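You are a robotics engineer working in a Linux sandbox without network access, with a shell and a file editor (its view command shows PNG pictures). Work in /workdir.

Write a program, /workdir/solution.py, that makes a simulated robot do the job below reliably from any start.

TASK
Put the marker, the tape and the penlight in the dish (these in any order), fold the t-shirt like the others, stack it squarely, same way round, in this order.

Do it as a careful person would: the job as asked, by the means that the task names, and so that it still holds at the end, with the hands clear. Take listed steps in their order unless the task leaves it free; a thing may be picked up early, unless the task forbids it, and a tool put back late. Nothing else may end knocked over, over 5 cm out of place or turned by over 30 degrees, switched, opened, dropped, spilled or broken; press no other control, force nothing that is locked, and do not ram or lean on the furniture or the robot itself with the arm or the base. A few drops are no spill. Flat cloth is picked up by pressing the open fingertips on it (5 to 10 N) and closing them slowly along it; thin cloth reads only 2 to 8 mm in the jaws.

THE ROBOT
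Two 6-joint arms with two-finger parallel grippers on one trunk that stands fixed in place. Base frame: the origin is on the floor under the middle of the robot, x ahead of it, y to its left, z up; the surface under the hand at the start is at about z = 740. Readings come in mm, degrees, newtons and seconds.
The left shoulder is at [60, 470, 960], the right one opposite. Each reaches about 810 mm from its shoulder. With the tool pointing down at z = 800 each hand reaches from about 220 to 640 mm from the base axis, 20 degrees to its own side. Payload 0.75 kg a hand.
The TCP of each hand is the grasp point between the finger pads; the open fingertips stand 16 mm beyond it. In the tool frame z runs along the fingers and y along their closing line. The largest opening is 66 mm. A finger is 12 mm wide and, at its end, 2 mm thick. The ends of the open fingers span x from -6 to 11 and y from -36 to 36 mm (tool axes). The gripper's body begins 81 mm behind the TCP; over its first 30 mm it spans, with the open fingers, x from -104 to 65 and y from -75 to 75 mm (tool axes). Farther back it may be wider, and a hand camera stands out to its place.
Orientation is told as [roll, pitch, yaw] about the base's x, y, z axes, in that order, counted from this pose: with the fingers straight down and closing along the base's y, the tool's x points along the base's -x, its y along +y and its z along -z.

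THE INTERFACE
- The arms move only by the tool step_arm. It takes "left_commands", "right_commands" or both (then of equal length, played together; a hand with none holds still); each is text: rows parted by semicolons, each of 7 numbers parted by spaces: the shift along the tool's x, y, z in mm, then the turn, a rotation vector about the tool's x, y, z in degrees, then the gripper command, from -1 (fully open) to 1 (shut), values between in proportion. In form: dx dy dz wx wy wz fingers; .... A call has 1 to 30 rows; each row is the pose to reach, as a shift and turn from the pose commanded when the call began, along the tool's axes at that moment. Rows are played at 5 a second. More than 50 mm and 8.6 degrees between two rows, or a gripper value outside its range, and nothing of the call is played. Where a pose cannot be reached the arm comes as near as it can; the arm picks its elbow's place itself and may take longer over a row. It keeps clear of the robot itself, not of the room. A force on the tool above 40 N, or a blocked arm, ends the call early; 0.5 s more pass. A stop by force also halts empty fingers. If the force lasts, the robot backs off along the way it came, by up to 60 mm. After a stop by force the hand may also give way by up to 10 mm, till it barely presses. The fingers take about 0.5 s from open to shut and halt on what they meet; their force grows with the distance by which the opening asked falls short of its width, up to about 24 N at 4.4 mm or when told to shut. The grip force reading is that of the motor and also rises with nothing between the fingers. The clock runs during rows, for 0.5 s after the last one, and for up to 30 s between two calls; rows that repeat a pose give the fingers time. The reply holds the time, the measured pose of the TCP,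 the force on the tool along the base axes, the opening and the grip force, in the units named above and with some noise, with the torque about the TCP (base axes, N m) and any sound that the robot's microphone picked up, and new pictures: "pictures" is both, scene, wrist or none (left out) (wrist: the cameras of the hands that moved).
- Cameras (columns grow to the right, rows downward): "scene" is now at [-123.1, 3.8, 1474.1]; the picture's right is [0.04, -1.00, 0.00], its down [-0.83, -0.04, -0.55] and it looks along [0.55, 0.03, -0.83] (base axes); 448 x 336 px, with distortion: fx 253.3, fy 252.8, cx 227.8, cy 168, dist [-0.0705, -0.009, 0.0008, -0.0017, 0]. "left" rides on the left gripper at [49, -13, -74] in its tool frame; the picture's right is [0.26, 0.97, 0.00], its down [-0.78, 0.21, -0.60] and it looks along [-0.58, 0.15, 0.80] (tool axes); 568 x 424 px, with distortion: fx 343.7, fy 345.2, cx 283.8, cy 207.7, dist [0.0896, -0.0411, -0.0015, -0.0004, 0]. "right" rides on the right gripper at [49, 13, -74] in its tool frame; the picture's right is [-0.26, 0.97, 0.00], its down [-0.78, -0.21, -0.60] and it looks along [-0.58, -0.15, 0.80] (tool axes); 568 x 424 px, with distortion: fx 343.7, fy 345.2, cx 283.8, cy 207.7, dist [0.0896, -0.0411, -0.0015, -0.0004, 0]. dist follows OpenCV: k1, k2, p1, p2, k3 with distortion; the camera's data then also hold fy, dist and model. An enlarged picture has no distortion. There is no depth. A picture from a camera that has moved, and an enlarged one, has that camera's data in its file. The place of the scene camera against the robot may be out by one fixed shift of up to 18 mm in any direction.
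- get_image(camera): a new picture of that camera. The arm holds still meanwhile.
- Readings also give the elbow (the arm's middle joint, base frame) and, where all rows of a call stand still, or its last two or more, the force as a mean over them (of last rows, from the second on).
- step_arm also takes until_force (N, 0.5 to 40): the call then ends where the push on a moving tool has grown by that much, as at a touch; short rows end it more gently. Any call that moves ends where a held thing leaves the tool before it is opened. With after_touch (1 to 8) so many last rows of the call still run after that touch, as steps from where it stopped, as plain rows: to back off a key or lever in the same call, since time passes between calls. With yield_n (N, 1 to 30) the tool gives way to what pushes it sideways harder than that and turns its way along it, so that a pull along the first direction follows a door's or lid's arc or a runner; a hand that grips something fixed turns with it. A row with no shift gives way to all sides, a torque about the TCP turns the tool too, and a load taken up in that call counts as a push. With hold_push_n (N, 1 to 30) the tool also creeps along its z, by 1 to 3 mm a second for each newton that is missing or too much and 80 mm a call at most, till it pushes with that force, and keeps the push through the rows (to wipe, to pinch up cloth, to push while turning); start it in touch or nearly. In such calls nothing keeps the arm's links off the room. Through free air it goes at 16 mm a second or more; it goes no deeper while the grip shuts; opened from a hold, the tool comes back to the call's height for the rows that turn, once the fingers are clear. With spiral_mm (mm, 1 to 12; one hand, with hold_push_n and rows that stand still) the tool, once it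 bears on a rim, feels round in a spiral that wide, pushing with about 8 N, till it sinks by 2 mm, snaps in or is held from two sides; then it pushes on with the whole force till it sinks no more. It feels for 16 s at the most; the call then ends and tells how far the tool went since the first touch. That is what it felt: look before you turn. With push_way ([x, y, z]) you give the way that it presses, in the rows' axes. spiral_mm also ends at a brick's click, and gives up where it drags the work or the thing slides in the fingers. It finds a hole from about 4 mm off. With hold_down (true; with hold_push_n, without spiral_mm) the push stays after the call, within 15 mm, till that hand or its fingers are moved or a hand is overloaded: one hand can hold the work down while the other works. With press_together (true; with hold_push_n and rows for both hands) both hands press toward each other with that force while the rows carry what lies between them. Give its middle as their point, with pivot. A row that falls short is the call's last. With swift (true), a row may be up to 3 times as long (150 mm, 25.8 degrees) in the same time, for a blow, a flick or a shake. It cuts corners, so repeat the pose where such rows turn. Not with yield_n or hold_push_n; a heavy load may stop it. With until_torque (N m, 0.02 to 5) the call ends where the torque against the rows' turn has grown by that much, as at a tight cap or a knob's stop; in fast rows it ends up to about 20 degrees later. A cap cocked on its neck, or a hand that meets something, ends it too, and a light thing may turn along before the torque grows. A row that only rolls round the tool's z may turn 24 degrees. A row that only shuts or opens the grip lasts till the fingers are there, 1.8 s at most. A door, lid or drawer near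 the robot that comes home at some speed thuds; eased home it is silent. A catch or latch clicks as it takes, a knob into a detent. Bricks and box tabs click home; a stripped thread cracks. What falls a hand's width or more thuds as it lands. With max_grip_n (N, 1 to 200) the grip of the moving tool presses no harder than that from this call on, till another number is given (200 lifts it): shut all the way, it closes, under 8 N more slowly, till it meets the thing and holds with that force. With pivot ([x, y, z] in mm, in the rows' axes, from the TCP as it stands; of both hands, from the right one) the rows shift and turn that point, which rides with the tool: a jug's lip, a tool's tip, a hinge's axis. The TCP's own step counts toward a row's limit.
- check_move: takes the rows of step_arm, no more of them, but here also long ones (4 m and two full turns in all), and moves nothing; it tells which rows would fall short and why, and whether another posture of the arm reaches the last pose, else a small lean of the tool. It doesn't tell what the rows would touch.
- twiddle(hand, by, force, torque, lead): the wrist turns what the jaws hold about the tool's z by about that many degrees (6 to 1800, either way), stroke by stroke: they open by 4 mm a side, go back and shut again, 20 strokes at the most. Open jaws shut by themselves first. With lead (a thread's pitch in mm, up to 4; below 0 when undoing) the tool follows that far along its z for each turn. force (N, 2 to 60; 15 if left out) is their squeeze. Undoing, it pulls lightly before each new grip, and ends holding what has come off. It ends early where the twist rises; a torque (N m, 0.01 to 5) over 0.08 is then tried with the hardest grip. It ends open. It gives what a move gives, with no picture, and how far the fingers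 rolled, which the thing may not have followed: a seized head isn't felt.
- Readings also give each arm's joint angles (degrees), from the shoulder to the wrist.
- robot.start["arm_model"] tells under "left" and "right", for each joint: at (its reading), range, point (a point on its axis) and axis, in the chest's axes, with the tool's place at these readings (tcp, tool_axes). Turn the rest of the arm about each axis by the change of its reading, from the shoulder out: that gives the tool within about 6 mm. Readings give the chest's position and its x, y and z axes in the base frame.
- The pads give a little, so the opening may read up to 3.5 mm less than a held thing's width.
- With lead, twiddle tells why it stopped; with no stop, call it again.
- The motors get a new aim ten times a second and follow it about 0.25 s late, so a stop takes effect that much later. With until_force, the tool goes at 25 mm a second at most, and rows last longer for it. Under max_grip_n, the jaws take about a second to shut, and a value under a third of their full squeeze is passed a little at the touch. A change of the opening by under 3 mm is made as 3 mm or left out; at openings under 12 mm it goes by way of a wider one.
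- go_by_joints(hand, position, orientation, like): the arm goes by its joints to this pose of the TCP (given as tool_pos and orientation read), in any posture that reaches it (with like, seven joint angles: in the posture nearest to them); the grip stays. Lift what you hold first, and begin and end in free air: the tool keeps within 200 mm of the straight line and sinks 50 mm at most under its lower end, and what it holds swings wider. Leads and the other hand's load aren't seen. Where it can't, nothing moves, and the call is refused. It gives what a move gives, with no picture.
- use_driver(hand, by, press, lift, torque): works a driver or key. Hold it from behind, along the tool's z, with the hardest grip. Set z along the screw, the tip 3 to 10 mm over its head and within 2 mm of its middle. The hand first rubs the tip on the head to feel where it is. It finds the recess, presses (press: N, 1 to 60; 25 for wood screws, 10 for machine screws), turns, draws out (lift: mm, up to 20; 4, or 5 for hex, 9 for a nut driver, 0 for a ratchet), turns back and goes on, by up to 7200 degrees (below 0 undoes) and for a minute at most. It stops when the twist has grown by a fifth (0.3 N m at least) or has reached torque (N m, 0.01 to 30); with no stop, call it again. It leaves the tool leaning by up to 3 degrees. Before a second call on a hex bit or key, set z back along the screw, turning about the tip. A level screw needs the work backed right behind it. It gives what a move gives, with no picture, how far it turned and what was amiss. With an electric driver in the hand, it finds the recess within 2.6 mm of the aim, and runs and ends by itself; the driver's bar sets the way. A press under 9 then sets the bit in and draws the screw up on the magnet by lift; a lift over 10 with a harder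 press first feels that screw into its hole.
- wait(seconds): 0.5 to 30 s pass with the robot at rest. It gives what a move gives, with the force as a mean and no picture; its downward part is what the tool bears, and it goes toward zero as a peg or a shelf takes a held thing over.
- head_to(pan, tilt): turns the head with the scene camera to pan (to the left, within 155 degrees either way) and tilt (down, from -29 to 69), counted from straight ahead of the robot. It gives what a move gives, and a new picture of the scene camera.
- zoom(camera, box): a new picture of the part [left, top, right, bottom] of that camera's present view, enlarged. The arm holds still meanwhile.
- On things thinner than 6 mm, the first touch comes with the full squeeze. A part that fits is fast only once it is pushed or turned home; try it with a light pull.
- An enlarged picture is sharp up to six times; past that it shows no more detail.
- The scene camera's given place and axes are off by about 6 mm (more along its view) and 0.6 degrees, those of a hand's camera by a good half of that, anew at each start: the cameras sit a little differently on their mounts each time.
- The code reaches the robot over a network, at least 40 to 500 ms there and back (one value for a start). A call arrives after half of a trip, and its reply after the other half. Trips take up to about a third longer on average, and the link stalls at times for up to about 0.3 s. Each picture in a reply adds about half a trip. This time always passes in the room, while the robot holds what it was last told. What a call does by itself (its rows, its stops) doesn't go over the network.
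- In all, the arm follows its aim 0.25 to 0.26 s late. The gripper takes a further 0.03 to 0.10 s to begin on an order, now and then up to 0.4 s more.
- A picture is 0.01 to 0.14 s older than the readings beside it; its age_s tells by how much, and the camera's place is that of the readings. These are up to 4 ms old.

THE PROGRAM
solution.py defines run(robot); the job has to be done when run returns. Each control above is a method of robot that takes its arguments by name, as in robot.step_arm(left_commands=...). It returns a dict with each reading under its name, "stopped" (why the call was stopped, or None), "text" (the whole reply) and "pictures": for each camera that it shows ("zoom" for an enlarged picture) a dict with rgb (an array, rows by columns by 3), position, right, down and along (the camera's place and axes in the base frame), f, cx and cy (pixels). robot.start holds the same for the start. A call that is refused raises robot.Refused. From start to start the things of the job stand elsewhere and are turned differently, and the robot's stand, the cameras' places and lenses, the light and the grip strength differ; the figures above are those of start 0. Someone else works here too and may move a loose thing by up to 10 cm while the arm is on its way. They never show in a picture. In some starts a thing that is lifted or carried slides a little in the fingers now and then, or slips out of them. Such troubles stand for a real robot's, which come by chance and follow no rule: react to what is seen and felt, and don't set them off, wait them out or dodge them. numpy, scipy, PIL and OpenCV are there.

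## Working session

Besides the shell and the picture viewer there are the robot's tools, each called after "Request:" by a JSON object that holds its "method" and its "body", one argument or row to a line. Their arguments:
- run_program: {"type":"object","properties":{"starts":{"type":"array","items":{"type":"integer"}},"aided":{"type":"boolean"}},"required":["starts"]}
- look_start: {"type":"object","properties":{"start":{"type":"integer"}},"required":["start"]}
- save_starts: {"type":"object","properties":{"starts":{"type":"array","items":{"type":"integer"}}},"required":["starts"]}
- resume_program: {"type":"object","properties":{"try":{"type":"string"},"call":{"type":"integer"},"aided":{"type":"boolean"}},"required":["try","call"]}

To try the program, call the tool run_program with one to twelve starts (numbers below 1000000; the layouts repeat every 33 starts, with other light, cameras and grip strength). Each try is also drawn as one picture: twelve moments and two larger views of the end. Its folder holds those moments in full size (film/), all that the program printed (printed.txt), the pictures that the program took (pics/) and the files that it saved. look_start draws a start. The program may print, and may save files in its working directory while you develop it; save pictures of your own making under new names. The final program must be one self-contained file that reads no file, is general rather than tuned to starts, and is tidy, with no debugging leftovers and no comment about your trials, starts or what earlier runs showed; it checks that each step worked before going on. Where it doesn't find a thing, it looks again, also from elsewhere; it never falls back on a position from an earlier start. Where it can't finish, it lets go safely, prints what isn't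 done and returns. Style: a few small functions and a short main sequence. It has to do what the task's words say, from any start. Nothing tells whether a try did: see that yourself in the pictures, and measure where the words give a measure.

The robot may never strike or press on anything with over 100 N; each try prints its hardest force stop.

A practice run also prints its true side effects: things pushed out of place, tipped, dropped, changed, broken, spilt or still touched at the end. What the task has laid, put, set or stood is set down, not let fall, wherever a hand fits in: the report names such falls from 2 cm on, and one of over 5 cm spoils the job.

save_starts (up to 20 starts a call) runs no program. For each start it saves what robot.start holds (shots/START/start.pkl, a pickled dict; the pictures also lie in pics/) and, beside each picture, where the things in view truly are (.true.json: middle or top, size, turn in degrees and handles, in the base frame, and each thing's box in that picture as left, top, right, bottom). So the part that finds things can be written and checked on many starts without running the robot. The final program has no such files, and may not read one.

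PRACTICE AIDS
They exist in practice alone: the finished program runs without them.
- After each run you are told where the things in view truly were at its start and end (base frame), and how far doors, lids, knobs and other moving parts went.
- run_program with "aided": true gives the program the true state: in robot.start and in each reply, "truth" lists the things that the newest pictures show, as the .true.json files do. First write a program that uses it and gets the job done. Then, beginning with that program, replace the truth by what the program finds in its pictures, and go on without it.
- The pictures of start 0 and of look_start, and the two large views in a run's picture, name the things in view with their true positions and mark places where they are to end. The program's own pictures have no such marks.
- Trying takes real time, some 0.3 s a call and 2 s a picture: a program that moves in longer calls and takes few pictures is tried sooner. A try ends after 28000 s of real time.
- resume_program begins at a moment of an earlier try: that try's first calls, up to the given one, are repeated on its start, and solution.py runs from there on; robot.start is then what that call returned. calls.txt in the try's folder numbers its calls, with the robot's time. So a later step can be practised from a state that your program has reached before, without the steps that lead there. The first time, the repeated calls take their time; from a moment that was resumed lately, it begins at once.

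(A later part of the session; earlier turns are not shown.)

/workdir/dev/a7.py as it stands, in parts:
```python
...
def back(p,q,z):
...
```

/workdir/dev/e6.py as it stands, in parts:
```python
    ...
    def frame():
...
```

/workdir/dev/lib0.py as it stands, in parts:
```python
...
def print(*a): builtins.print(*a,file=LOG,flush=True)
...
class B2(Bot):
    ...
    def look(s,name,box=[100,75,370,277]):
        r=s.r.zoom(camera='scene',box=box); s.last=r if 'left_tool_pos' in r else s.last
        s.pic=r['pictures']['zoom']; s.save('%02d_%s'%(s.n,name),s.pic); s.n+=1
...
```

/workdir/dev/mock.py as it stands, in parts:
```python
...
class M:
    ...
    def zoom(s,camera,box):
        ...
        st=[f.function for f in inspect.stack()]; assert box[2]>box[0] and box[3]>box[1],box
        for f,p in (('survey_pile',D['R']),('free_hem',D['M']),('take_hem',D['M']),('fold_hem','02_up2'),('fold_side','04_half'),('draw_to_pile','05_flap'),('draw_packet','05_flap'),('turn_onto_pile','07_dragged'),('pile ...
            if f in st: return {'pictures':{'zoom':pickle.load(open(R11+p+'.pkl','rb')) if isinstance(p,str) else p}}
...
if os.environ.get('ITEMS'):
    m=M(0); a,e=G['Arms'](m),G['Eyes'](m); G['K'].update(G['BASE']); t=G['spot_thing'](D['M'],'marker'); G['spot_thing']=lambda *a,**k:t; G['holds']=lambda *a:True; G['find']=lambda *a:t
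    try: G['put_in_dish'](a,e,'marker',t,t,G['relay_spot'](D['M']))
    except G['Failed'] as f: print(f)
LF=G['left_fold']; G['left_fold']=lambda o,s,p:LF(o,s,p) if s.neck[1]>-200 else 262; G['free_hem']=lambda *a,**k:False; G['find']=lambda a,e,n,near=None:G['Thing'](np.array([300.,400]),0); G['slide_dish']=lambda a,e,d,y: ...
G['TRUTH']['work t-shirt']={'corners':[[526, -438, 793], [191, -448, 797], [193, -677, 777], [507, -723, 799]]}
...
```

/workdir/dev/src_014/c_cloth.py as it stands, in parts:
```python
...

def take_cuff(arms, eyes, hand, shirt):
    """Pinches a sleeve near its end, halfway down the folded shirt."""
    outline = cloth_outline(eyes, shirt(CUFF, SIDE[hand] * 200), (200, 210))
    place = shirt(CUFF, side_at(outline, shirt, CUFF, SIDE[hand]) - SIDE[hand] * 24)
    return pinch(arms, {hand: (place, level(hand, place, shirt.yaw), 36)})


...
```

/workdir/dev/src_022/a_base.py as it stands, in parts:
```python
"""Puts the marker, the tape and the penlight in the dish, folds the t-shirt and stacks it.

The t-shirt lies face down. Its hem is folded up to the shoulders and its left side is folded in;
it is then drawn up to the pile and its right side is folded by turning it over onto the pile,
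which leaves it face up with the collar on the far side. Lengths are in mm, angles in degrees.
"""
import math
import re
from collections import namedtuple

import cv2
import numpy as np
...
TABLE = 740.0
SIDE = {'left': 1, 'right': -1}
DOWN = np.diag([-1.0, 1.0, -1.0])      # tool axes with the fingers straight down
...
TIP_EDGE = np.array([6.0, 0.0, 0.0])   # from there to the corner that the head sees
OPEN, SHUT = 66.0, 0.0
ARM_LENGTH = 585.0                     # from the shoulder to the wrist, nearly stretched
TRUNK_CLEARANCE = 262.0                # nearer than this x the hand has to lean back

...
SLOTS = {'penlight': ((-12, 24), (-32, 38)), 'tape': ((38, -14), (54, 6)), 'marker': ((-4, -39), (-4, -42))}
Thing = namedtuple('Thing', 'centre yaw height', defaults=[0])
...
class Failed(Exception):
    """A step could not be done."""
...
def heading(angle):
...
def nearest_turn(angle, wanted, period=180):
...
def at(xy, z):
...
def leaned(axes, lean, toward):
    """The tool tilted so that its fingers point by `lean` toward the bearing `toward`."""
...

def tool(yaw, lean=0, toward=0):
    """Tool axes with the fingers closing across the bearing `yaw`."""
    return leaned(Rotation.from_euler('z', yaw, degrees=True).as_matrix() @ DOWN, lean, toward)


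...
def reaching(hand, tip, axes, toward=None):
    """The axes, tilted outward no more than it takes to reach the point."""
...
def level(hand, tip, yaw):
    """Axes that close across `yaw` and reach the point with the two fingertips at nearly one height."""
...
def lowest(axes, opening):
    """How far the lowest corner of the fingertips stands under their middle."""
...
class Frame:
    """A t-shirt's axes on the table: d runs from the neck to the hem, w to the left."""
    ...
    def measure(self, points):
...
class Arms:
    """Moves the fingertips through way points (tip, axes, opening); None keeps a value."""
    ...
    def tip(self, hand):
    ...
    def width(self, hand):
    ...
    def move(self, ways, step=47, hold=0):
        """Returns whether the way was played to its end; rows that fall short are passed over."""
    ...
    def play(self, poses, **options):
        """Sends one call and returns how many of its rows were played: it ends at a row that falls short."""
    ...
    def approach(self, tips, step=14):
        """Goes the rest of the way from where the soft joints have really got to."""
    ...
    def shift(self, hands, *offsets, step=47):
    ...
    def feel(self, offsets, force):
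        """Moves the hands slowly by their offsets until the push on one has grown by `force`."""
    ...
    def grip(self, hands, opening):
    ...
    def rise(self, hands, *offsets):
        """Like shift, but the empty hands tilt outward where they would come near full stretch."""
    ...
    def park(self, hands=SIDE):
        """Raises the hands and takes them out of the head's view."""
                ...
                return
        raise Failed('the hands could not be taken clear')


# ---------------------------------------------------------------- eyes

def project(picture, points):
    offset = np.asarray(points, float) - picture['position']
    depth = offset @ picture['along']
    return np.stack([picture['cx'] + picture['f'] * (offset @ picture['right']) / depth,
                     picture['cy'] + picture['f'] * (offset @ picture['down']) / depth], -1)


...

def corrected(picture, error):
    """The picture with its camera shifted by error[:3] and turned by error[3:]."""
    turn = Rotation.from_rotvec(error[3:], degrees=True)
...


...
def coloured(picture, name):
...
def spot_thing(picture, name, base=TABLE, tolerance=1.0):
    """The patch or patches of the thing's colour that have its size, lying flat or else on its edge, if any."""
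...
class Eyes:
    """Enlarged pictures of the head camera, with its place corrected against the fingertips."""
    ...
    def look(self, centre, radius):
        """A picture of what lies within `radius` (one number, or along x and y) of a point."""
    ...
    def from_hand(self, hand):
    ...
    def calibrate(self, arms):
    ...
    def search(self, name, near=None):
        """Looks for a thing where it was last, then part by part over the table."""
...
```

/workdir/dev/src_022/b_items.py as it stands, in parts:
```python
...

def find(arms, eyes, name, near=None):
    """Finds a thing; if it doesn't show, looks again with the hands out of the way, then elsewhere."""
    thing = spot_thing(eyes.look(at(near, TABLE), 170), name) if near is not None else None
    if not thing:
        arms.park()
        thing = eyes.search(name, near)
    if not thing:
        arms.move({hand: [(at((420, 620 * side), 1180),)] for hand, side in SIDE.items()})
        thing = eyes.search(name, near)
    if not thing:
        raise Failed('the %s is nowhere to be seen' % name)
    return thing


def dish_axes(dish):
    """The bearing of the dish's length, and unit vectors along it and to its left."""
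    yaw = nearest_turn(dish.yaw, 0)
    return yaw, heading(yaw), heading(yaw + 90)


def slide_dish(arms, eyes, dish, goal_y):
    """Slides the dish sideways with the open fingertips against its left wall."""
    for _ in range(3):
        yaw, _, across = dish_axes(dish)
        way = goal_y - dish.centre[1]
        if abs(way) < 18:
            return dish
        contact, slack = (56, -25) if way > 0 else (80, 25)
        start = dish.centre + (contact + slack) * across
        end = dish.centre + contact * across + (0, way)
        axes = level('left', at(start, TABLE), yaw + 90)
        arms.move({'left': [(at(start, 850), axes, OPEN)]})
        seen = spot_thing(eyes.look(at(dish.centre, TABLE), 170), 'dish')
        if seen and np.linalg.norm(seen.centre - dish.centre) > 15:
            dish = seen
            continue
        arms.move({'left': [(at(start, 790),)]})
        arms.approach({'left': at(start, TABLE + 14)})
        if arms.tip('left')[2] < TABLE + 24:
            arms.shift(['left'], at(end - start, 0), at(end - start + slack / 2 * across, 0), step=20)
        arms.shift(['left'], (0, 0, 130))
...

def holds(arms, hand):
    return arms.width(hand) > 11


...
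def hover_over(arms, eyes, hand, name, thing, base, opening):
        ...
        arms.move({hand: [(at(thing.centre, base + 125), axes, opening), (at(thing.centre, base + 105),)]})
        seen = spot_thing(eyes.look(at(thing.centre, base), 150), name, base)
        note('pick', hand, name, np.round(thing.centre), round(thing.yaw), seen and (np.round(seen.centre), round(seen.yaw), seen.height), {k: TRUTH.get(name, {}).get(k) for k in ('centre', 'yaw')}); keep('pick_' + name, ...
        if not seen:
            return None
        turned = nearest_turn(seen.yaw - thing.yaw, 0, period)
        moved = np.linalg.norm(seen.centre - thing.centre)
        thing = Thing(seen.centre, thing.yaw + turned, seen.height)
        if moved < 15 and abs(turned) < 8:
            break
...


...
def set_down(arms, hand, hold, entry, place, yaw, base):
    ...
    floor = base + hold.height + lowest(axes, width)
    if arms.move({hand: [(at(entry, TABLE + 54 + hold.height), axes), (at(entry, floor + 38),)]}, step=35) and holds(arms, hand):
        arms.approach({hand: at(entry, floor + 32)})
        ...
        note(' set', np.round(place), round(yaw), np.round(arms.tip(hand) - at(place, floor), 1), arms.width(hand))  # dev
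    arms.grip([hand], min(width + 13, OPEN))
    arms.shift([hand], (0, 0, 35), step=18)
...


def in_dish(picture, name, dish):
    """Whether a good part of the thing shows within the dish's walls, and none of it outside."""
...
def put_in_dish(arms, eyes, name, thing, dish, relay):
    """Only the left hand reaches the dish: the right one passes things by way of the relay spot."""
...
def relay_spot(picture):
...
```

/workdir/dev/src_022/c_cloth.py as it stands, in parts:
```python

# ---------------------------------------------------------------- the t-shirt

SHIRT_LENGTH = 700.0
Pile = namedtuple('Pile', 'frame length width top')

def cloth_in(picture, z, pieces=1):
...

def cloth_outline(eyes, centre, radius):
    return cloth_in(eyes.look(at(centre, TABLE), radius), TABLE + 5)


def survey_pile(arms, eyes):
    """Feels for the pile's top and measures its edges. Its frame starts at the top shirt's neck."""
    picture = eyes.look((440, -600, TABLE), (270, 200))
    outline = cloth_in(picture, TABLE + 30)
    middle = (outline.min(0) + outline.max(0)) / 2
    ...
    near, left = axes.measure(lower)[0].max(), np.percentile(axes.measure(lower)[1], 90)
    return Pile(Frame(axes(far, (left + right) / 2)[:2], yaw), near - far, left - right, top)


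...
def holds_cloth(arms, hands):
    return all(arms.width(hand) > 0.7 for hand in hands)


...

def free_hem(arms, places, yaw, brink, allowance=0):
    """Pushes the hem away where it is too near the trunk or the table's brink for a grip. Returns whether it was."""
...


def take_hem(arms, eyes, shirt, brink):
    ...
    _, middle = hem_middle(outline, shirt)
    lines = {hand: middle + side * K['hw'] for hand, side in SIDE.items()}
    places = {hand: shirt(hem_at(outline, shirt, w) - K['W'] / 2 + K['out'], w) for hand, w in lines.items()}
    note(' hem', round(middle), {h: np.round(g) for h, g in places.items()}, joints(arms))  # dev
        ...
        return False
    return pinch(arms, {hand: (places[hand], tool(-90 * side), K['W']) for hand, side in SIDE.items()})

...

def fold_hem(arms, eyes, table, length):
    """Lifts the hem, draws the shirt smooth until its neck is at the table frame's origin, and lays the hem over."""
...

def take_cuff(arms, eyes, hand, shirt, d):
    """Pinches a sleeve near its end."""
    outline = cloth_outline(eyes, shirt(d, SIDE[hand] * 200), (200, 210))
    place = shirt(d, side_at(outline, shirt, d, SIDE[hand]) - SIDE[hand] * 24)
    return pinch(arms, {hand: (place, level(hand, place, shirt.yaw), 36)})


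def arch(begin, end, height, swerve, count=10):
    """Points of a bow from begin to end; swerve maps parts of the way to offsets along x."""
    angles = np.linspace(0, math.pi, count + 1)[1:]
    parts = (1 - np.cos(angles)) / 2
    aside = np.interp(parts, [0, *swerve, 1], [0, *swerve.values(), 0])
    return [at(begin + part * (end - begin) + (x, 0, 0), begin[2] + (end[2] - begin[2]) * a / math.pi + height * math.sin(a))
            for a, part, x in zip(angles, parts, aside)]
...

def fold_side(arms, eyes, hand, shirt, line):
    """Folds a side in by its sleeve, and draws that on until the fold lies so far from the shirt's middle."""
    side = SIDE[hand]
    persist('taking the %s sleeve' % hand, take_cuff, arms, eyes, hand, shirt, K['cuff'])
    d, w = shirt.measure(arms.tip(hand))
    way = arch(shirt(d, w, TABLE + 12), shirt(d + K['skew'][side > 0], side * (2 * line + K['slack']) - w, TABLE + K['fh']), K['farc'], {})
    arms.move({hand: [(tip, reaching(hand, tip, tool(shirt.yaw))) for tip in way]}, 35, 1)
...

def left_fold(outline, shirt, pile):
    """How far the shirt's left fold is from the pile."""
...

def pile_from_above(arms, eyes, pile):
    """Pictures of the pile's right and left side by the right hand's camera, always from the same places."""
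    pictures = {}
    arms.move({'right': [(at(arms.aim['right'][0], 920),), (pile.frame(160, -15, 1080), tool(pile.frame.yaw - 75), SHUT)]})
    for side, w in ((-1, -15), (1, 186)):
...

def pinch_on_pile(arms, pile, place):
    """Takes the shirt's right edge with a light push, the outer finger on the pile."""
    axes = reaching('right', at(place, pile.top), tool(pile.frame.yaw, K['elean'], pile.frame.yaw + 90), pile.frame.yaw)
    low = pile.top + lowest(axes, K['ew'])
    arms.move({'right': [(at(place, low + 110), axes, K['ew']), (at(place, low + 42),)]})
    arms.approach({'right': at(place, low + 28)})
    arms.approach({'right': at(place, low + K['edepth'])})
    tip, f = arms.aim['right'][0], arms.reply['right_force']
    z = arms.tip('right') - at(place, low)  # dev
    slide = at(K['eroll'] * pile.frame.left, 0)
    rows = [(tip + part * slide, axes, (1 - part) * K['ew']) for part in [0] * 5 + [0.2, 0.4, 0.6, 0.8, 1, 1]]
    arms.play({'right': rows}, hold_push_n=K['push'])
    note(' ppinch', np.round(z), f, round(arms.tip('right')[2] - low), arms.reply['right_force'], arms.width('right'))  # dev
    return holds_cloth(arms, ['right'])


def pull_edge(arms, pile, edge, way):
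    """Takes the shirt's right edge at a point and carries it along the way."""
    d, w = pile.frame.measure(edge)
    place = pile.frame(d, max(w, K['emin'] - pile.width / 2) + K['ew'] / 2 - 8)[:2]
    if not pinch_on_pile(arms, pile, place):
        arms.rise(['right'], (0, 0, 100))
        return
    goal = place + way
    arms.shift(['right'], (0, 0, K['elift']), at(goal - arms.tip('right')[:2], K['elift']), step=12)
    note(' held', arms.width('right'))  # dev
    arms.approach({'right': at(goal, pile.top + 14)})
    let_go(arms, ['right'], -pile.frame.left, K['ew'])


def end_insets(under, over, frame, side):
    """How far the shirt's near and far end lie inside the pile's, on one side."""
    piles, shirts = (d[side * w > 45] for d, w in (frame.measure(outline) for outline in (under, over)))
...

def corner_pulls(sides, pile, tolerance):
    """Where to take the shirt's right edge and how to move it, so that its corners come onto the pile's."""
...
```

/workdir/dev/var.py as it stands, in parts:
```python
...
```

View /workdir/dev/out/b.png

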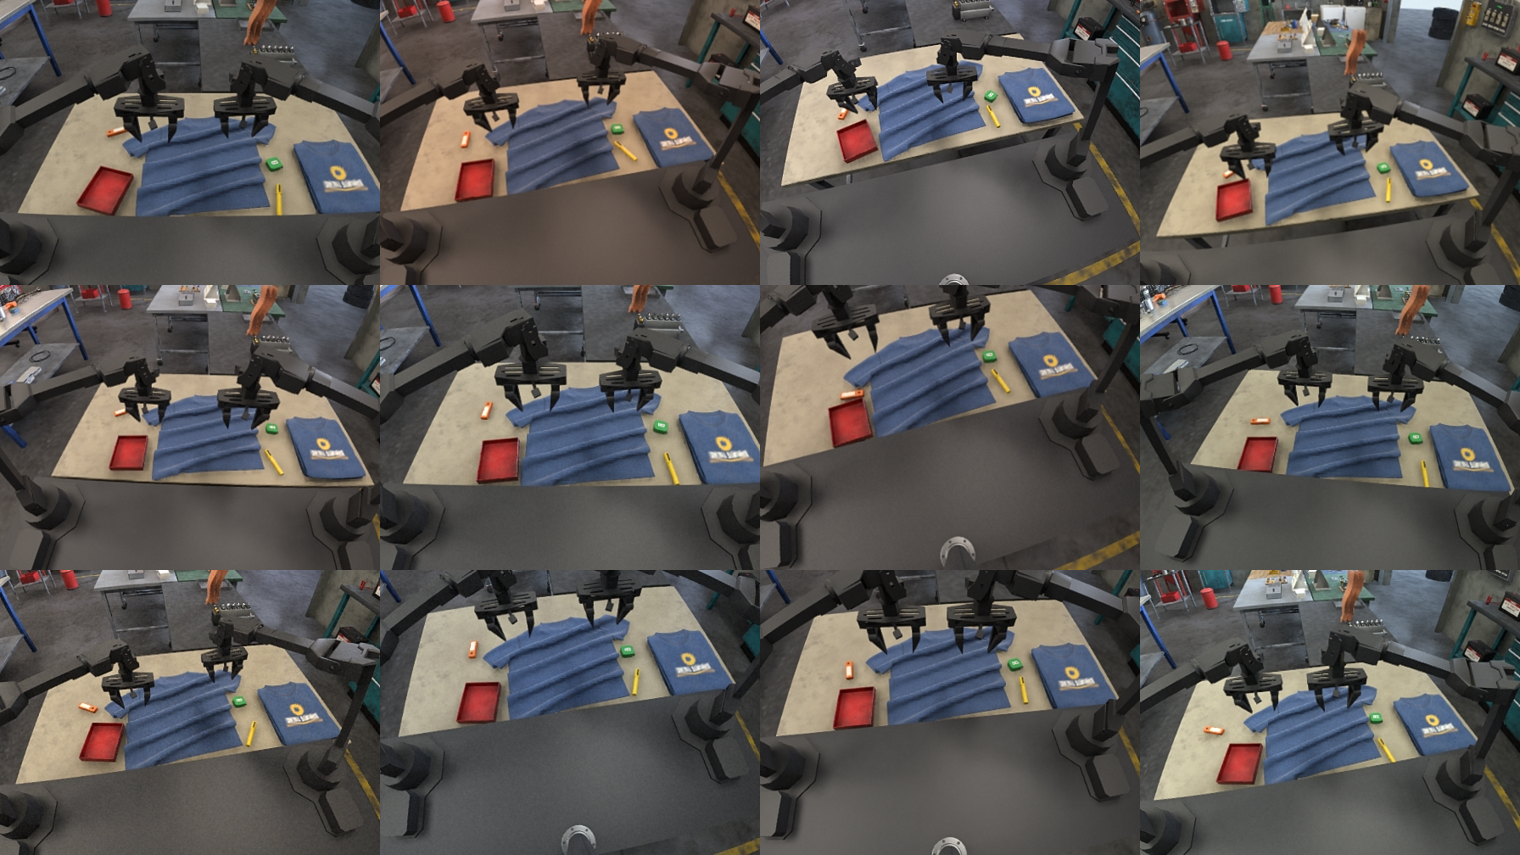

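```bash
cd /workdir/dev && cat > src/dev_head.py <<'E'
import pickle, time, builtins
LOG = open('log.txt', 'w'); TRUTH = {}; COUNT = [0]; T0 = time.time()
def note(*a): builtins.print('[%4d]' % (time.time() - T0), *a, file=LOG, flush=True)
def keep(name, pic):
    pickle.dump({**pic, 'TRUTH': dict(TRUTH)}, open('%02d_%s.pkl' % (COUNT[0], name), 'wb')); COUNT[0] += 1
def truths(reply):
    TRUTH.update({t['name']: t for t in reply['truth'] if 'centre' in t and t['name'] != 'folded t-shirt'})
    pile = [t for t in reply['truth'] if t['name'] == 'folded t-shirt']
    if pile: TRUTH['pile'] = [[int(c) for c in t.get('centre', t.get('top', [0]))] + [t.get('yaw')] for t in pile]
def state(name, eyes, wide=False):
    if wide: eyes.look((400, -30, 800), (300, 400))
    keep(name, eyes.last); t = TRUTH.get('work t-shirt', {})
    note(name, {k[:3]: [[int(c) for c in p] for p in t[k]] if k in ('own_corners', 'corners') else t[k] for k in ('own_corners', 'neck', 'top_z', 'corners') if k in t}, TRUTH.get('pile'))
def joints(arms): return [[int(a) for a in arms.reply[h + '_joint angles']] for h in SIDE]
def variant(robot):
    chosen = {**VAR.get('all', {}), **VAR.get(IDS.get(tuple(robot.start['left_tool_pos'])), {})}
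    note('variant', chosen); globals().update(chosen)
E
cat > ids.py <<'E'
IDS={}
E
cat > mkids.py <<'E'
import pickle,glob
IDS={tuple(pickle.load(open(f,'rb'))['left_tool_pos']):int(f.split('/')[-2]) for f in glob.glob('/workdir/shots/*/start.pkl')}
open('/workdir/dev/ids.py','w').write('IDS='+repr(IDS)+'\n')
E
python3 mkids.py; echo "VAR={}" > var.py
python3 - <<'E'
import re
p='/workdir/dev/src/a_base.py'; s=open(p).read()
old=s[:s.index('import math')]
s=s.replace(old,'''"""Puts the marker, the tape and the penlight in the dish, folds the t-shirt and stacks it.

The dish is slid aside while the job lasts, to make room for the t-shirt, which lies face down. Both
hands fold its hem up to the chest, and each folds one side in. The folded t-shirt is drawn up to the
pile and turned over onto it like a page, which leaves it face up with the collar on the far side;
then its corners are pulled onto the pile's. Lengths are in mm, angles in degrees.
"""
''')
s=s.replace("from collections import namedtuple\n","from collections import namedtuple\nfrom contextlib import contextmanager\n")
s=s.replace('''def tool(yaw, lean=0, toward=0):
    """Tool axes with the fingers closing across the bearing `yaw`."""
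    return leaned(Rotation.from_euler('z', yaw, degrees=True).as_matrix() @ DOWN, lean, toward)
''','''def turned(axes, yaw):
    return Rotation.from_euler('z', yaw, degrees=True).as_matrix() @ axes


def tool(yaw, lean=0, toward=0):
    """Tool axes with the fingers closing across the bearing `yaw`."""
    return leaned(turned(DOWN, yaw), lean, toward)
''')
s=s.replace('''        raise Failed('the hands could not be taken clear')
''','''        raise Failed('the hands could not be taken clear')

    def leave_off(self):
        """Lowers whatever the hands still hold until it touches, lets go and takes them clear."""
        for hand in SIDE:
            if self.aim[hand][2] == SHUT and self.width(hand) > 0.7:
                self.move({hand: [(at(self.tip(hand), min(self.tip(hand)[2], TABLE + 90)),)]}, 20)
                self.feel({hand: (0, 0, TABLE + 8 - self.tip(hand)[2])}, 15)
                self.grip([hand], min(self.width(hand) + 30, OPEN))
        self.park()
''')
s=s.replace('''def corrected(picture, error):
    """The picture with its camera shifted by error[:3] and turned by error[3:]."""''','''def corrected(picture, error):
    """The picture with its camera shifted by error[:3] and rotated by error[3:]."""''')
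open(p,'w').write(s)

p='/workdir/dev/src/b_items.py'; s=open(p).read()
a=s.index('def find('); b=s.index('def holds(')
s=s[:a]+'''def find(arms, eyes, name, near=None):
    """Finds a thing; if it doesn't show, looks again with the hands out of the way, then with their cameras."""
    thing = spot_thing(eyes.look(at(near, TABLE), 170), name) if near is not None else None
    if not thing:
        arms.park()
        thing = eyes.search(name, near)
    for hand, side in SIDE.items():
        if not thing:
            arms.move({hand: [(at((300, 270 * side), 1050), tool(0, 15, 180), OPEN)]}, hold=2)
            thing = spot_thing(eyes.from_hand(hand), name)
            note('from above', hand, name, thing, TRUTH.get(name, {}).get('centre'))  # dev
            arms.park([hand])
    if not thing:
        raise Failed('the %s is nowhere to be seen' % name)
    return thing


def dish_axes(dish):
    """The bearing of the dish's length, and unit vectors along it and to its left."""
    yaw = nearest_turn(dish.yaw, 0)
    return yaw, heading(yaw), heading(yaw + 90)


def push_dish(arms, eyes, dish, goal):
    """One stroke of the open fingertips against the dish's left wall, if the dish is still in its place."""
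    (yaw, _, across), (goal_yaw, _, goal_across) = dish_axes(dish), dish_axes(goal)
    contact, slack = (56, -25) if goal.centre[1] > dish.centre[1] else (80, 25)
    start, end = dish.centre + (contact + slack) * across, goal.centre + contact * goal_across
    axes = level('left', at(start, TABLE), yaw + 90)
    arms.move({'left': [(at(start, 850), axes, OPEN)]})
    seen = spot_thing(eyes.look(at(dish.centre, TABLE), 170), 'dish')
    if seen and np.linalg.norm(seen.centre - dish.centre) > 15:
        return False
    arms.move({'left': [(at(start, 790),)]})
    arms.approach({'left': at(start, TABLE + 14)})
    if arms.tip('left')[2] < TABLE + 24:
        end = arms.aim['left'][0] + at(end - start, 0)
        arms.move({'left': [(end, turned(axes, goal_yaw - yaw)), (end + at(slack / 2 * goal_across, 0),)]}, 20)
    arms.shift(['left'], (0, 0, 130))
    return True


def slide_dish(arms, eyes, dish, way, yaw):
    """Slides the dish to the left or right. Returns it as it stands then, and how far it was slid."""
    slid = np.zeros(2)
    for _ in range(3):
        if abs((way - slid)[1]) < 18:
            break
        goal = Thing(dish.centre + way - slid, yaw)
        pushed = push_dish(arms, eyes, dish, goal)
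        before, dish = dish, find(arms, eyes, 'dish', (goal if pushed else dish).centre)
        slid += pushed * (dish.centre - before.centre)
        note('dish', np.round(dish.centre), round(dish_axes(dish)[0]), round(nearest_turn(yaw, 0)), np.round(way), np.round(slid), TRUTH.get('dish', {}).get('centre'))  # dev
    if abs((way - slid)[1]) > 30:
        raise Failed('the dish could not be slid')
    return dish, slid


@contextmanager
def dish_aside(arms, eyes, least_y):
    """Keeps the dish at least so far to the left, and in the end slides it back."""
    home = find(arms, eyes, 'dish')
    dish, slid = slide_dish(arms, eyes, home, np.array([0, max(least_y - home.centre[1], 0)]), home.yaw)
    try:
        yield dish
    finally:
        arms.leave_off()
        slide_dish(arms, eyes, find(arms, eyes, 'dish', dish.centre), -slid, home.yaw)
        arms.park()


'''+s[b:]
s=s.replace('''        seen = spot_thing(eyes.look(at(thing.centre, base), 150), name, base)
        note('pick',''','''        seen = spot_thing(eyes.look(at(thing.centre, base), 150), name, base) or spot_thing(eyes.from_hand(hand), name, base)
        note('pick',''')
s=s.replace('''        turned = nearest_turn(seen.yaw - thing.yaw, 0, period)
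        moved = np.linalg.norm(seen.centre - thing.centre)
        thing = Thing(seen.centre, thing.yaw + turned, seen.height)
        if moved < 15 and abs(turned) < 8:''','''        turn = nearest_turn(seen.yaw - thing.yaw, 0, period)
        moved = np.linalg.norm(seen.centre - thing.centre)
        thing = Thing(seen.centre, thing.yaw + turn, seen.height)
        if moved < 15 and abs(turn) < 8:''')
a=s.index("    if arms.move({hand: [(at(entry, TABLE + 54"); b=s.index("    arms.grip([hand], min(width + 13")
s=s[:a]+'''    way = {hand: [(at(entry, TABLE + 54 + hold.height), axes), (at(entry, floor + 38),)]}
    if not arms.move(way, 35) and holds(arms, hand):
        arms.shift([hand], (0, 0, 30))
        arms.move(way, 35)
    for point, height in ((entry, 32), (entry, 10), (place, 10)):
        if holds(arms, hand):
            arms.approach({hand: at(point, floor + height)})
    arms.feel({hand: (0, 0, np.clip(floor - arms.tip(hand)[2], -40, -1))}, 12)
    note(' set', np.round(place), round(yaw), np.round(arms.tip(hand) - at(place, floor), 1), arms.width(hand))  # dev
'''+s[b:]
s+='''

def fill_dish(arms, eyes, dish, relay):
    for name, thing in {name: find(arms, eyes, name) for name in SLOTS}.items():
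        dish = put_in_dish(arms, eyes, name, thing, dish, relay)
    arms.park()
    note('items done', arms.reply['t'], joints(arms))  # dev


def check_dish(arms, eyes):
    dish = find(arms, eyes, 'dish')
    picture = eyes.look(at(dish.centre, TABLE), 130)
    keep('rawdish', picture)  # dev
    for name in SLOTS:
        if not in_dish(picture, name, dish):
            raise Failed('the %s does not show in the dish' % name)
'''
open(p,'w').write(s)
E
sed -n '/^def pick/,$p' src/b_items.py | sed -n '30,60p'
```

```text
def set_down(arms, hand, hold, entry, place, yaw, base):
    """Carries the held thing low over the table, lowers it at `entry` and leaves it at `place`."""
    axes, width = level(hand, at(place, base), yaw), arms.width(hand)
    entry, place = (point + hold.along * jaw_side(axes) for point in (entry, place))
    floor = base + hold.height + lowest(axes, width)
    way = {hand: [(at(entry, TABLE + 54 + hold.height), axes), (at(entry, floor + 38),)]}
    if not arms.move(way, 35) and holds(arms, hand):
        arms.shift([hand], (0, 0, 30))
        arms.move(way, 35)
    for point, height in ((entry, 32), (entry, 10), (place, 10)):
        if holds(arms, hand):
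            arms.approach({hand: at(point, floor + height)})
    arms.feel({hand: (0, 0, np.clip(floor - arms.tip(hand)[2], -40, -1))}, 12)
    note(' set', np.round(place), round(yaw), np.round(arms.tip(hand) - at(place, floor), 1), arms.width(hand))  # dev
    arms.grip([hand], min(width + 13, OPEN))
    arms.shift([hand], (0, 0, 35), step=18)
    arms.shift([hand], (0, 0, 85))


def in_dish(picture, name, dish):
    """Whether a good part of the thing shows within the dish's walls, and none of it outside."""
    _, along, across = dish_axes(dish)
    length, width, height = SIZES[name]
    for outline in coloured(picture, name):
        for top in (0.8 * height, 0.8 * width):
            points = on_plane(picture, outline, TABLE + 4 + top)
            inside = abs((points - dish.centre) @ np.c_[along, across]) < np.array(SIZES['dish'][:2]) / 2 + 4
            if cv2.contourArea(cv2.convexHull(points)) > 0.3 * length * width and inside.all():
                return True
```

```bash
cd /workdir/dev && python3 - <<'E'
p='/workdir/dev/src/b_items.py'; s=open(p).read()
s=s.replace('''    for point, height in ((entry, 32), (entry, 10), (place, 10)):
        if holds(arms, hand):
            arms.approach({hand: at(point, floor + height)})
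    arms.feel({hand: (0, 0, np.clip(floor - arms.tip(hand)[2], -40, -1))}, 12)
''','''    if holds(arms, hand):
        for point, height in ((entry, 32), (entry, 10), (place, 10)):
            arms.approach({hand: at(point, floor + height)})
        arms.feel({hand: (0, 0, np.clip(floor - arms.tip(hand)[2], -40, -1))}, 12)
''')
s=s.replace('''def fill_dish(arms, eyes, dish, relay):
    for name, thing in {name: find(arms, eyes, name) for name in SLOTS}.items():
''','''def fill_dish(arms, eyes, dish):
    things = {name: find(arms, eyes, name) for name in SLOTS}
    relay = relay_spot(eyes.look((380, 0, TABLE), 200))
    for name, thing in things.items():
''')
open(p,'w').write(s)

p='/workdir/dev/src/c_cloth.py'; s=open(p).read()
def rep(a,b,n=1):
    global s
    assert s.count(a)>=1,a
    s=s.replace(a,b)
rep('''# ---------------------------------------------------------------- the t-shirt

SHIRT_LENGTH = 700.0
Pile =''','''# ---------------------------------------------------------------- the t-shirt: seeing and taking it

Pile =''')
rep('''def cloth_outline(eyes, centre, radius):
    return cloth_in(eyes.look(at(centre, TABLE), radius), TABLE + 5)
''','''def cloth_picture(eyes, centre, radius):
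    """A picture of the cloth around a point, a wider one if none shows."""
    picture = eyes.look(at(centre, TABLE), radius)
    return picture if coloured(picture, 'cloth') else eyes.look(at(centre, TABLE), np.multiply(radius, 1.7))


def cloth_outline(eyes, centre, radius):
    return cloth_in(cloth_picture(eyes, centre, radius), TABLE + 5)
''')
rep('''    picture = eyes.look((440, -600, TABLE), (270, 200))
    outline''','''    arms.park()
    picture = cloth_picture(eyes, (440, -600), (270, 200))
    outline''')
rep('''    return Pile(Frame(axes(far, (left + right) / 2)[:2], yaw), near - far, left - right, top)
''','''    note('pile', np.round(axes(far, (left + right) / 2)[:2]), round(yaw, 1), np.round([near - far, left - right, top]))  # dev
    if not (300 < near - far < 420 and 230 < left - right < 330 and top < TABLE + 75):
        raise Failed('the pile could not be measured')
    return Pile(Frame(axes(far, (left + right) / 2)[:2], yaw), near - far, left - right, top)


def folding_place(pile):
    """The frame that the t-shirt is folded in: beside the pile, with room for a sleeve between them."""
    return Frame(pile.frame(-12, pile.width / 2 + 381)[:2], pile.frame.yaw)
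''')
rep('''def free_hem(''','''# ---------------------------------------------------------------- the t-shirt: folding it

HEM_SPREAD = 195                            # of each hand from the middle of the hem
CUFF = 225                                  # d of a sleeve's end
FOLD_LINES = {'right': 139, 'left': 109}    # the left side grows and the right one shrinks in turning over


def free_hem(''')
rep("side * K['hw']","side * HEM_SPREAD")
rep("hem_at(outline, shirt, w) - K['W'] / 2 + K['out']","hem_at(outline, shirt, w) - 14")
rep("tool(-90 * side), K['W'])","tool(-90 * side), 44)")
a=s.index('def fold_hem('); b=s.index('def take_cuff(')
s=s[:a]+'''def draw_smooth(arms, eyes, table):
    """Lifts the hem and draws the shirt by it until the neck is at the frame's origin.

    Returns the hands' spread and how far the neck has stayed short."""
    spread = np.linalg.norm(arms.tip('left') - arms.tip('right')) / 2 - 2
    begin = np.mean([table.measure(arms.tip(hand))[0] for hand in SIDE])
    back, height = 430, 330
    carry_hem(arms, table, spread, [(begin, 100, 0), (begin + 30, 220, 5), (back, height, 10)])
    spread += 19
    carry_hem(arms, table, spread, [(back, height, 10)])
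    for _ in range(4):
        short = -table.measure(neck_of(cloth_outline(eyes, table(-10, 0), (130, 170)), table))[0]
        note(' neck', round(short), back, TRUTH.get('work t-shirt', {}).get('neck'))  # dev
        if short < 7:
            break
        back += short + 4
        carry_hem(arms, table, spread, [(back, height, 10)], 15)
    return spread, short


def fold_hem(arms, eyes, table, length):
    """Lays the hem over onto the chest, so that the shirt is as long as the pile. Returns the shirt's frame."""
    outline, shirt = spread_shirt(eyes, (520, -30))
    state('init', eyes)  # dev
    hem, middle = hem_middle(outline, shirt)
    note(' shirt', np.round(shirt.neck), round(shirt.yaw, 1), round(hem), round(middle))  # dev
    brink = table(length + 12, 0)[0]
    free_hem(arms, {hand: shirt(hem - 20, middle + side * HEM_SPREAD) for hand, side in SIDE.items()}, shirt.yaw, brink)
    persist('taking the hem', take_hem, arms, eyes, shirt, brink)
    spread, short = draw_smooth(arms, eyes, table)
    land = 118 - short
    carry_hem(arms, table, spread, [(length + 15, length - 133, 0), (land + 140, 140, -20), (land + 30, 38, -35)])
    carry_hem(arms, table, spread, [(land, 32, -35)], 20)
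    arms.approach({hand: table(land, side * spread, TABLE + 22) for hand, side in SIDE.items()})
    let_go(arms, SIDE, table.up)
    arms.park()
    outline, shirt = spread_shirt(eyes, table(150, 0))
    state('half', eyes); note(' shirt', np.round(shirt.neck), round(shirt.yaw, 1), 'length', round(hem_at(outline, shirt, 0)))  # dev
    if hem_at(outline, shirt, 0) > length + 70:
        raise Failed('the hem did not stay folded')
    return shirt


'''+s[b:]
rep('''def take_cuff(arms, eyes, hand, shirt, d):
    """Pinches a sleeve near its end."""
    outline = cloth_outline(eyes, shirt(d, SIDE[hand] * 200), (200, 210))
    place = shirt(d, side_at(outline, shirt, d, SIDE[hand]) - SIDE[hand] * 24)
''','''def take_cuff(arms, eyes, hand, shirt):
    """Pinches a sleeve near its end."""
    outline = cloth_outline(eyes, shirt(CUFF, SIDE[hand] * 200), (200, 210))
    place = shirt(CUFF, side_at(outline, shirt, CUFF, SIDE[hand]) - SIDE[hand] * 24)
''')
rep('''def arch(begin, end, height, swerve, count=10):
    """Points of a bow from begin to end; swerve maps parts of the way to offsets along x."""
    angles = np.linspace(0, math.pi, count + 1)[1:]
    parts = (1 - np.cos(angles)) / 2
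    aside = np.interp(parts, [0, *swerve, 1], [0, *swerve.values(), 0])
''','''def arch(begin, end, height, swerve=0):
    """Ten points of a bow from begin to end, which first swerves so far along x."""
    angles = np.linspace(0, math.pi, 11)[1:]
    parts = (1 - np.cos(angles)) / 2
    aside = np.interp(parts, [0, 0.25, 0.65], [0, swerve, 0])
''')
rep('''def fold_side(arms, eyes, hand, shirt, line):
    """Folds a side in by its sleeve, and draws that on until the fold lies so far from the shirt's middle."""
    side = SIDE[hand]
    persist('taking the %s sleeve' % hand, take_cuff, arms, eyes, hand, shirt, K['cuff'])''','''def fold_side(arms, eyes, hand, shirt):
    """Folds a side in by its sleeve, and draws that on until the fold lies on its line."""
    side, line = SIDE[hand], FOLD_LINES[hand]
    persist('taking the %s sleeve' % hand, take_cuff, arms, eyes, hand, shirt)''')
rep("shirt(d + K['skew'][side > 0], side * (2 * line + K['slack']) - w, TABLE + K['fh']), K['farc'], {})","shirt(d, side * (2 * line + 22) - w, TABLE + 28), 100)")
a=s.index('def left_fold('); b=s.index('def pile_from_above(')
s=s[:a]+'''def folded_width(outline, shirt):
    return np.mean([side_at(outline, shirt, d, 1) - side_at(outline, shirt, d, -1) for d in (120, 190, 260)])


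def fold_shirt(arms, eyes, pile):
    """Folds the hem up and both sides in. Returns the shirt's frame."""
    shirt = fold_hem(arms, eyes, folding_place(pile), pile.length)
    for hand in FOLD_LINES:
        fold_side(arms, eyes, hand, shirt)
    outline = cloth_outline(eyes, shirt(170, 0), (250, 260))
    if folded_width(outline, shirt) > pile.width + 40:
        raise Failed('the sides did not stay folded')
    return Frame(neck_of(outline, shirt), shirt.yaw)


# ---------------------------------------------------------------- the t-shirt: stacking it

DRAW_GRIP = 183     # d of the grip that draws the folded shirt without turning it
TURN_GRIP = 192     # of the grip that turns it over, from the shoulder
OVERLAP = 7         # of the shirt on the pile's edge before it is turned over


def left_fold(outline, shirt, pile):
    """How far the upper half of the shirt's left fold is from the pile."""
    fold = np.array([shirt(d, side_at(outline, shirt, d, 1)) for d in range(80, 340, 20)]); d, w = pile.frame.measure(fold)  # dev
    note(' fold', round(w.mean() - pile.width / 2), 'turned', round(-math.degrees(math.atan(np.polyfit(d, w, 1)[0])), 1), 'neck', np.round(shirt.neck), TRUTH.get('work t-shirt', {}).get('neck'))  # dev
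    fold = [shirt(d, side_at(outline, shirt, d, 1)) for d in range(60, 220, 20)]
    return pile.frame.measure(fold)[1].mean() - pile.width / 2


def take_fold(arms, eyes, shirt, d, side):
    """Takes a side of the folded shirt by its edge, one finger beside it and one on it."""
    outline = cloth_outline(eyes, shirt(170, 40 * side), (240, 200))
    place = shirt(d, side_at(outline, shirt, d, side) - side * 15)
    axes = reaching('right', place, tool(shirt.yaw, 20 * (side > 0), shirt.yaw - 90))
    return pinch(arms, {'right': (place, axes, 50)}, slide=-side * 15 * shirt.left)


def draw_to_pile(arms, eyes, shirt, pile):
    """Draws the folded shirt by its right edge until that lies on the pile's edge. Returns its new frame."""
    outline = cloth_outline(eyes, shirt(170, 0), (250, 260))
    goal = np.clip(folded_width(outline, shirt), 240, 262) - OVERLAP
    note(' packet', [round(side_at(outline, shirt, d, side)) for side in (1, -1) for d in (50, 190, 320)], round(goal))  # dev
    way = (goal - left_fold(outline, shirt, pile)) * pile.frame.left + (pile.frame.measure(shirt.neck)[0] + 8) * pile.frame.up
    state('flap', eyes)  # dev
    persist('taking the right fold', take_fold, arms, eyes, shirt, DRAW_GRIP, -1)
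    length, start = np.linalg.norm(way), arms.tip('right')[:2]
    along = way / length
    stations = [(20, 0), (length - 140, 0), (length - 70, 35), (length - 30, 35)]
    arms.move({'right': [(at(start + gone * along, pile.top + height),) for gone, height in stations]}, 25)
    shirt = Frame(shirt.neck + way, pile.frame.yaw)
    for _ in range(4):
        short = left_fold(cloth_outline(eyes, shirt(170, 60), (250, 260)), shirt, pile) - goal
        if short < 5 or not holds_cloth(arms, ['right']):
            break
        arms.shift(['right'], at(short * along, 0), step=15)
    arms.move({'right': [(at(arms.aim['right'][0], pile.top + 22),)]})
    let_go(arms, ['right'], -shirt.left)
    if short > 30:
        raise Failed('the t-shirt could not be drawn up to the pile')
    arms.move({'right': [(at((330, -700), 1000), tool(0))]})
    eyes.look(pile.frame(180, 140, 790), (230, 340)); state('dragged', eyes)  # dev
    return shirt


def turn_onto_pile(arms, eyes, shirt, pile):
    """Turns the folded shirt over its right edge onto the pile, with pauses for the cloth to follow."""
    corner = corners_of(cloth_outline(eyes, shirt(170, 60), (250, 220)), shirt, 1)[1]
    far = np.clip(shirt.measure(corner)[0], -15, 30)
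    note(' corner', np.round(pile.frame.measure(corner)), round(far))  # dev
    persist('taking the left fold', take_fold, arms, eyes, shirt, far + TURN_GRIP, 1)
    end = pile.frame(TURN_GRIP - 3, 36 - pile.width / 2, pile.top + 23)
    way = arch(at(arms.tip('right'), TABLE + 20), end, 45, swerve=25)
    leans = np.interp(range(1, 11), (0, 4, 10), (20, -25, -35))
    poses = [(tip, tool(shirt.yaw, lean, shirt.yaw - 90)) for tip, lean in zip(way, leans)]
    for part in (poses[:3], poses[3:5], poses[5:7], poses[7:]):
        if not (arms.move({'right': part}, 35, hold=1) and holds_cloth(arms, ['right'])):
            raise Failed('the left fold slipped from the fingers')
    arms.approach({'right': end})
    let_go(arms, ['right'], -shirt.left, 50)


'''+s[b:]
rep("[(at(arms.aim['right'][0], 920),), (pile","[(at(arms.aim['right'][0], max(arms.aim['right'][0][2], 920)),),\n                         (pile")
a=s.index('def pinch_on_pile('); b=s.index('def end_insets(')
s=s[:a]+'''def pinch_on_pile(arms, pile, place):
    """Takes the shirt's right edge with a light push, the outer finger on the pile."""
    opening, yaw = 48, pile.frame.yaw
    axes = reaching('right', at(place, pile.top), tool(yaw, 20, yaw + 90), yaw)
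    low = pile.top + lowest(axes, opening)
    arms.move({'right': [(at(place, low + 110), axes, opening), (at(place, low + 42),)]})
    arms.approach({'right': at(place, low + 28)})
    arms.approach({'right': at(place, low + 3)})
    tip, slide = arms.aim['right'][0], at(10 * pile.frame.left, 0)
    z = arms.tip('right') - at(place, low)  # dev
    arms.play({'right': [(tip + part * slide, axes, (1 - part) * opening) for part in [0] * 5 + [0.2, 0.4, 0.6, 0.8, 1, 1]]},
              hold_push_n=6)
    note(' ppinch', np.round(z), round(arms.tip('right')[2] - low), arms.reply['right_force'], arms.width('right'))  # dev
    return holds_cloth(arms, ['right'])


def pull_edge(arms, pile, edge, way):
    """Takes the shirt's right edge at a point, or after a miss a little farther in, and carries it along the way."""
    d, w = pile.frame.measure(edge)
    w = max(w, EDGE_ROOM - pile.width / 2)
    for inward in (16, 27):
        place = pile.frame(d, w + inward)[:2]
        if pinch_on_pile(arms, pile, place):
            arms.shift(['right'], (0, 0, 24), at(place + way - arms.tip('right')[:2], 24), step=12)
            note(' held', arms.width('right'))  # dev
            arms.approach({'right': at(place + way, pile.top + 14)})
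            let_go(arms, ['right'], -pile.frame.left, 48)
            return
        arms.rise(['right'], (0, 0, 100))


'''+s[b:]
rep('''OVERLAP = 7         # of the shirt on the pile's edge before it is turned over
''','''OVERLAP = 7         # of the shirt on the pile's edge before it is turned over
EDGE_ROOM = 22      # that a finger needs on the pile's top, beside the shirt
''')
a=s.index('def corner_pulls(')
s=s[:a]+'''def corner_pulls(sides, pile, first):
    """Where to take the shirt's right edge and how to move it, so that its corners come onto the pile's.

    The far corner always gets a first pull, which takes out the crease that the turn leaves at the collar."""
    frame, (under, over) = pile.frame, sides[-1]
    near, far = end_insets(under, over, frame, -1)
    pulls = []
    for d, ahead, least in ((pile.length - 32 - np.clip(near, 4, 25), np.clip(-near - 2, -10, 15), 0),
                            (60, 8 + np.clip(far - 10, 0, 25), 18 * first)):
        edge = edge_point(over, pile, d)
        d, w = frame.measure(edge)
        right, left = w - side_at(under, frame, d, -1), inset(*sides[1], frame, d, 1)
        way = np.clip(right - np.clip((right + left) / 2, -8, 4), least, 50)
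        wanted = right > (0 if least else 16 if first else 20) or (left < -22 and right > 8)
        note(' pull' if wanted else ' keep', round(d), round(right), round(left), round(way), round(ahead))  # dev
        if wanted:
            pulls.append((edge, ahead * frame.up - way * frame.left))
    return pulls


def misfit(sides, pile):
    """The largest distance between an edge of the shirt and the pile's."""
    gaps = [inset(*sides[side], pile.frame, d, side) for side in sides for d in (70, pile.length / 2, pile.length - 45)]
    return np.abs([*gaps, *np.ravel([end_insets(*sides[side], pile.frame, side) for side in sides])]).max()


def square_corners(arms, eyes, pile, bare):
    """Pulls the corners that trailed in the turn out to the pile's."""
    for turn in range(4):
        covered = pile_from_above(arms, eyes, pile)
        sides = {side: outlines_on_pile(bare[side], covered[side], pile, side) for side in covered}
        for side, (under, over) in sides.items(): note(' side', side, 'insets', [round(inset(under, over, pile.frame, d, side)) for d in (70, 120, 190, 260, pile.length - 35)], 'near,far', np.round(end_insets(under, over, pile.frame, side)))  # dev
        pulls = corner_pulls(sides, pile, turn == 0) if turn < 3 else []
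        if not pulls:
            break
        for pull in pulls:
            pull_edge(arms, pile, *pull)
    arms.move({'right': [(at((330, -780), 1040), tool(0))]}); eyes.look(pile.frame(180, 0, 790), (230, 200)); state('end%d' % turn, eyes); note(' misfit', round(misfit(sides, pile)))  # dev
    if misfit(sides, pile) > 25:
        raise Failed("an edge of the t-shirt lies %.0f mm from the pile's" % misfit(sides, pile))


def stack_shirt(arms, eyes, shirt, pile):
    bare = pile_from_above(arms, eyes, pile)
    arms.park(['right'])
    shirt = draw_to_pile(arms, eyes, shirt, pile)
    turn_onto_pile(arms, eyes, shirt, pile)
    square_corners(arms, eyes, pile, bare)
'''
open(p,'w').write(s)
E
cat > src/d_main.py <<'E'


# ---------------------------------------------------------------- the job

def run(robot):
    variant(robot)  # dev
    arms, eyes = Arms(robot), Eyes(robot)
    undone = ['filling the dish', 'folding the t-shirt', 'stacking it squarely', 'putting the full dish back']
    try:
        eyes.calibrate(arms)
        pile = survey_pile(arms, eyes)
        with dish_aside(arms, eyes, folding_place(pile)(0, 462)[1]) as dish:
            fill_dish(arms, eyes, dish)
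            undone.pop(0)
            if globals().get('ITEMS_ONLY'): raise Failed('items only')  # dev
            shirt = fold_shirt(arms, eyes, pile)
            undone.pop(0)
            stack_shirt(arms, eyes, shirt, pile)
            undone.pop(0)
        check_dish(arms, eyes)
        print('The job is done.')
        note('done', arms.reply['t'])  # dev
    except (Failed, robot.Refused) as failure:
        print('Stopped, as %s. Not made sure of: %s.' % (failure, ', '.join(undone)))
        note('FAILED', failure, undone)  # dev
E
grep -n "K\[" src/*.py; ./build.sh
```

```text
built
```

```bash
cd /workdir/dev && grep -h " pinch \| ppinch" ../runs/02[012]_start*/log.txt | grep -oE "(: |\] )0\.[0-9]+(\}|,|$)" | sort | uniq -c; python3 - <<'E'
p='/workdir/dev/src/b_items.py'; s=open(p).read()
s=s.replace('''        yield dish
    finally:
        arms.leave_off()
''','''        yield dish
    except (Failed, arms.robot.Refused):
        arms.leave_off()
        raise
    finally:
''')
open(p,'w').write(s)
p='/workdir/dev/src/a_base.py'; s=open(p).read()
s=s.replace("self.width(hand) > 0.7","self.width(hand) > EMPTY")
s=s.replace("OPEN, SHUT = 66.0, 0.0\n","OPEN, SHUT = 66.0, 0.0\nEMPTY = 0.7                            # the most that the jaws read when shut on nothing\n")
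open(p,'w').write(s)
p='/workdir/dev/src/c_cloth.py'; s=open(p).read()
s=s.replace("arms.width(hand) > 0.7","arms.width(hand) > EMPTY")
open(p,'w').write(s)
p='/workdir/dev/mock.py'; s=open(p).read()
s=s.replace(" G['K'].update(G['BASE']);","").replace("G['slide_dish']=lambda a,e,d,y:d;","G['check_dish']=lambda *a:0;").replace("else 262","else 240")
s=s.replace("('fold_hem','02_up2')","('draw_smooth','02_up2'),('spread_shirt','04_half'),('fold_hem','02_up2')").replace("('draw_packet','05_flap')","('fold_shirt','05_flap')")
s=s.replace("G['find']=lambda a,e,n,near=None:G['Thing'](np.array([300.,400]),0);","G['find']=lambda a,e,n,near=None:G['Thing'](np.array([300.,300] if near is None else near),0); ")
open(p,'w').write(s)
E
./build.sh; ITEMS=1 python3 mock.py 2 3; cut -c1-200 /tmp/mock/log.txt | tail -42
```

```text
      8 ] 0.0
built
Stopped, as the dish could not be slid. Not made sure of: filling the dish, folding the t-shirt, stacking it squarely, putting the full dish back.
2 7 13.6
Stopped, as the dish could not be slid. Not made sure of: filling the dish, folding the t-shirt, stacking it squarely, putting the full dish back.
3 7 14.0
[   0] pick right marker [ 349. -360.] 189 (array([ 349., -360.]), 9, 20) {'centre': None, 'yaw': None}
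[   0]  jaws [0. 0. 0.]
[   0]  aside [0. 0.] [0. 0. 0.]
[   0]  down (0, 1.5) [ 0. -0.  0.]
[   0]  lifted True 3
[   0]  set [419.   0.] 108 [ 0.   0.  29.4] 3
[   0] variant {}
[   0] pile top 776.9999978083418
[   0] pile [ 571. -613.] -1.5 [364. 284. 777.]
[   0] dish [300. 300.] 0 0 [ 0. 71.] [0. 0.] None
[   0] dish [300. 300.] 0 0 [ 0. 71.] [0. 0.] None
[   0] dish [300. 300.] 0 0 [ 0. 71.] [0. 0.] None
[   0] FAILED the dish could not be slid ['filling the dish', 'folding the t-shirt', 'stacking it squarely', 'putting the full dish back']
[   0] variant {}
[   0] pile top 776.9999862851794
[   0] pile [ 571. -613.] -1.5 [364. 284. 777.]
[   0] dish [300. 300.] 0 0 [ 0. 71.] [0. 0.] None
[   0] dish [300. 300.] 0 0 [ 0. 71.] [0. 0.] None
[   0] dish [300. 300.] 0 0 [ 0. 71.] [0. 0.] None
[   0] FAILED the dish could not be slid ['filling the dish', 'folding the t-shirt', 'stacking it squarely', 'putting the full dish back']
```

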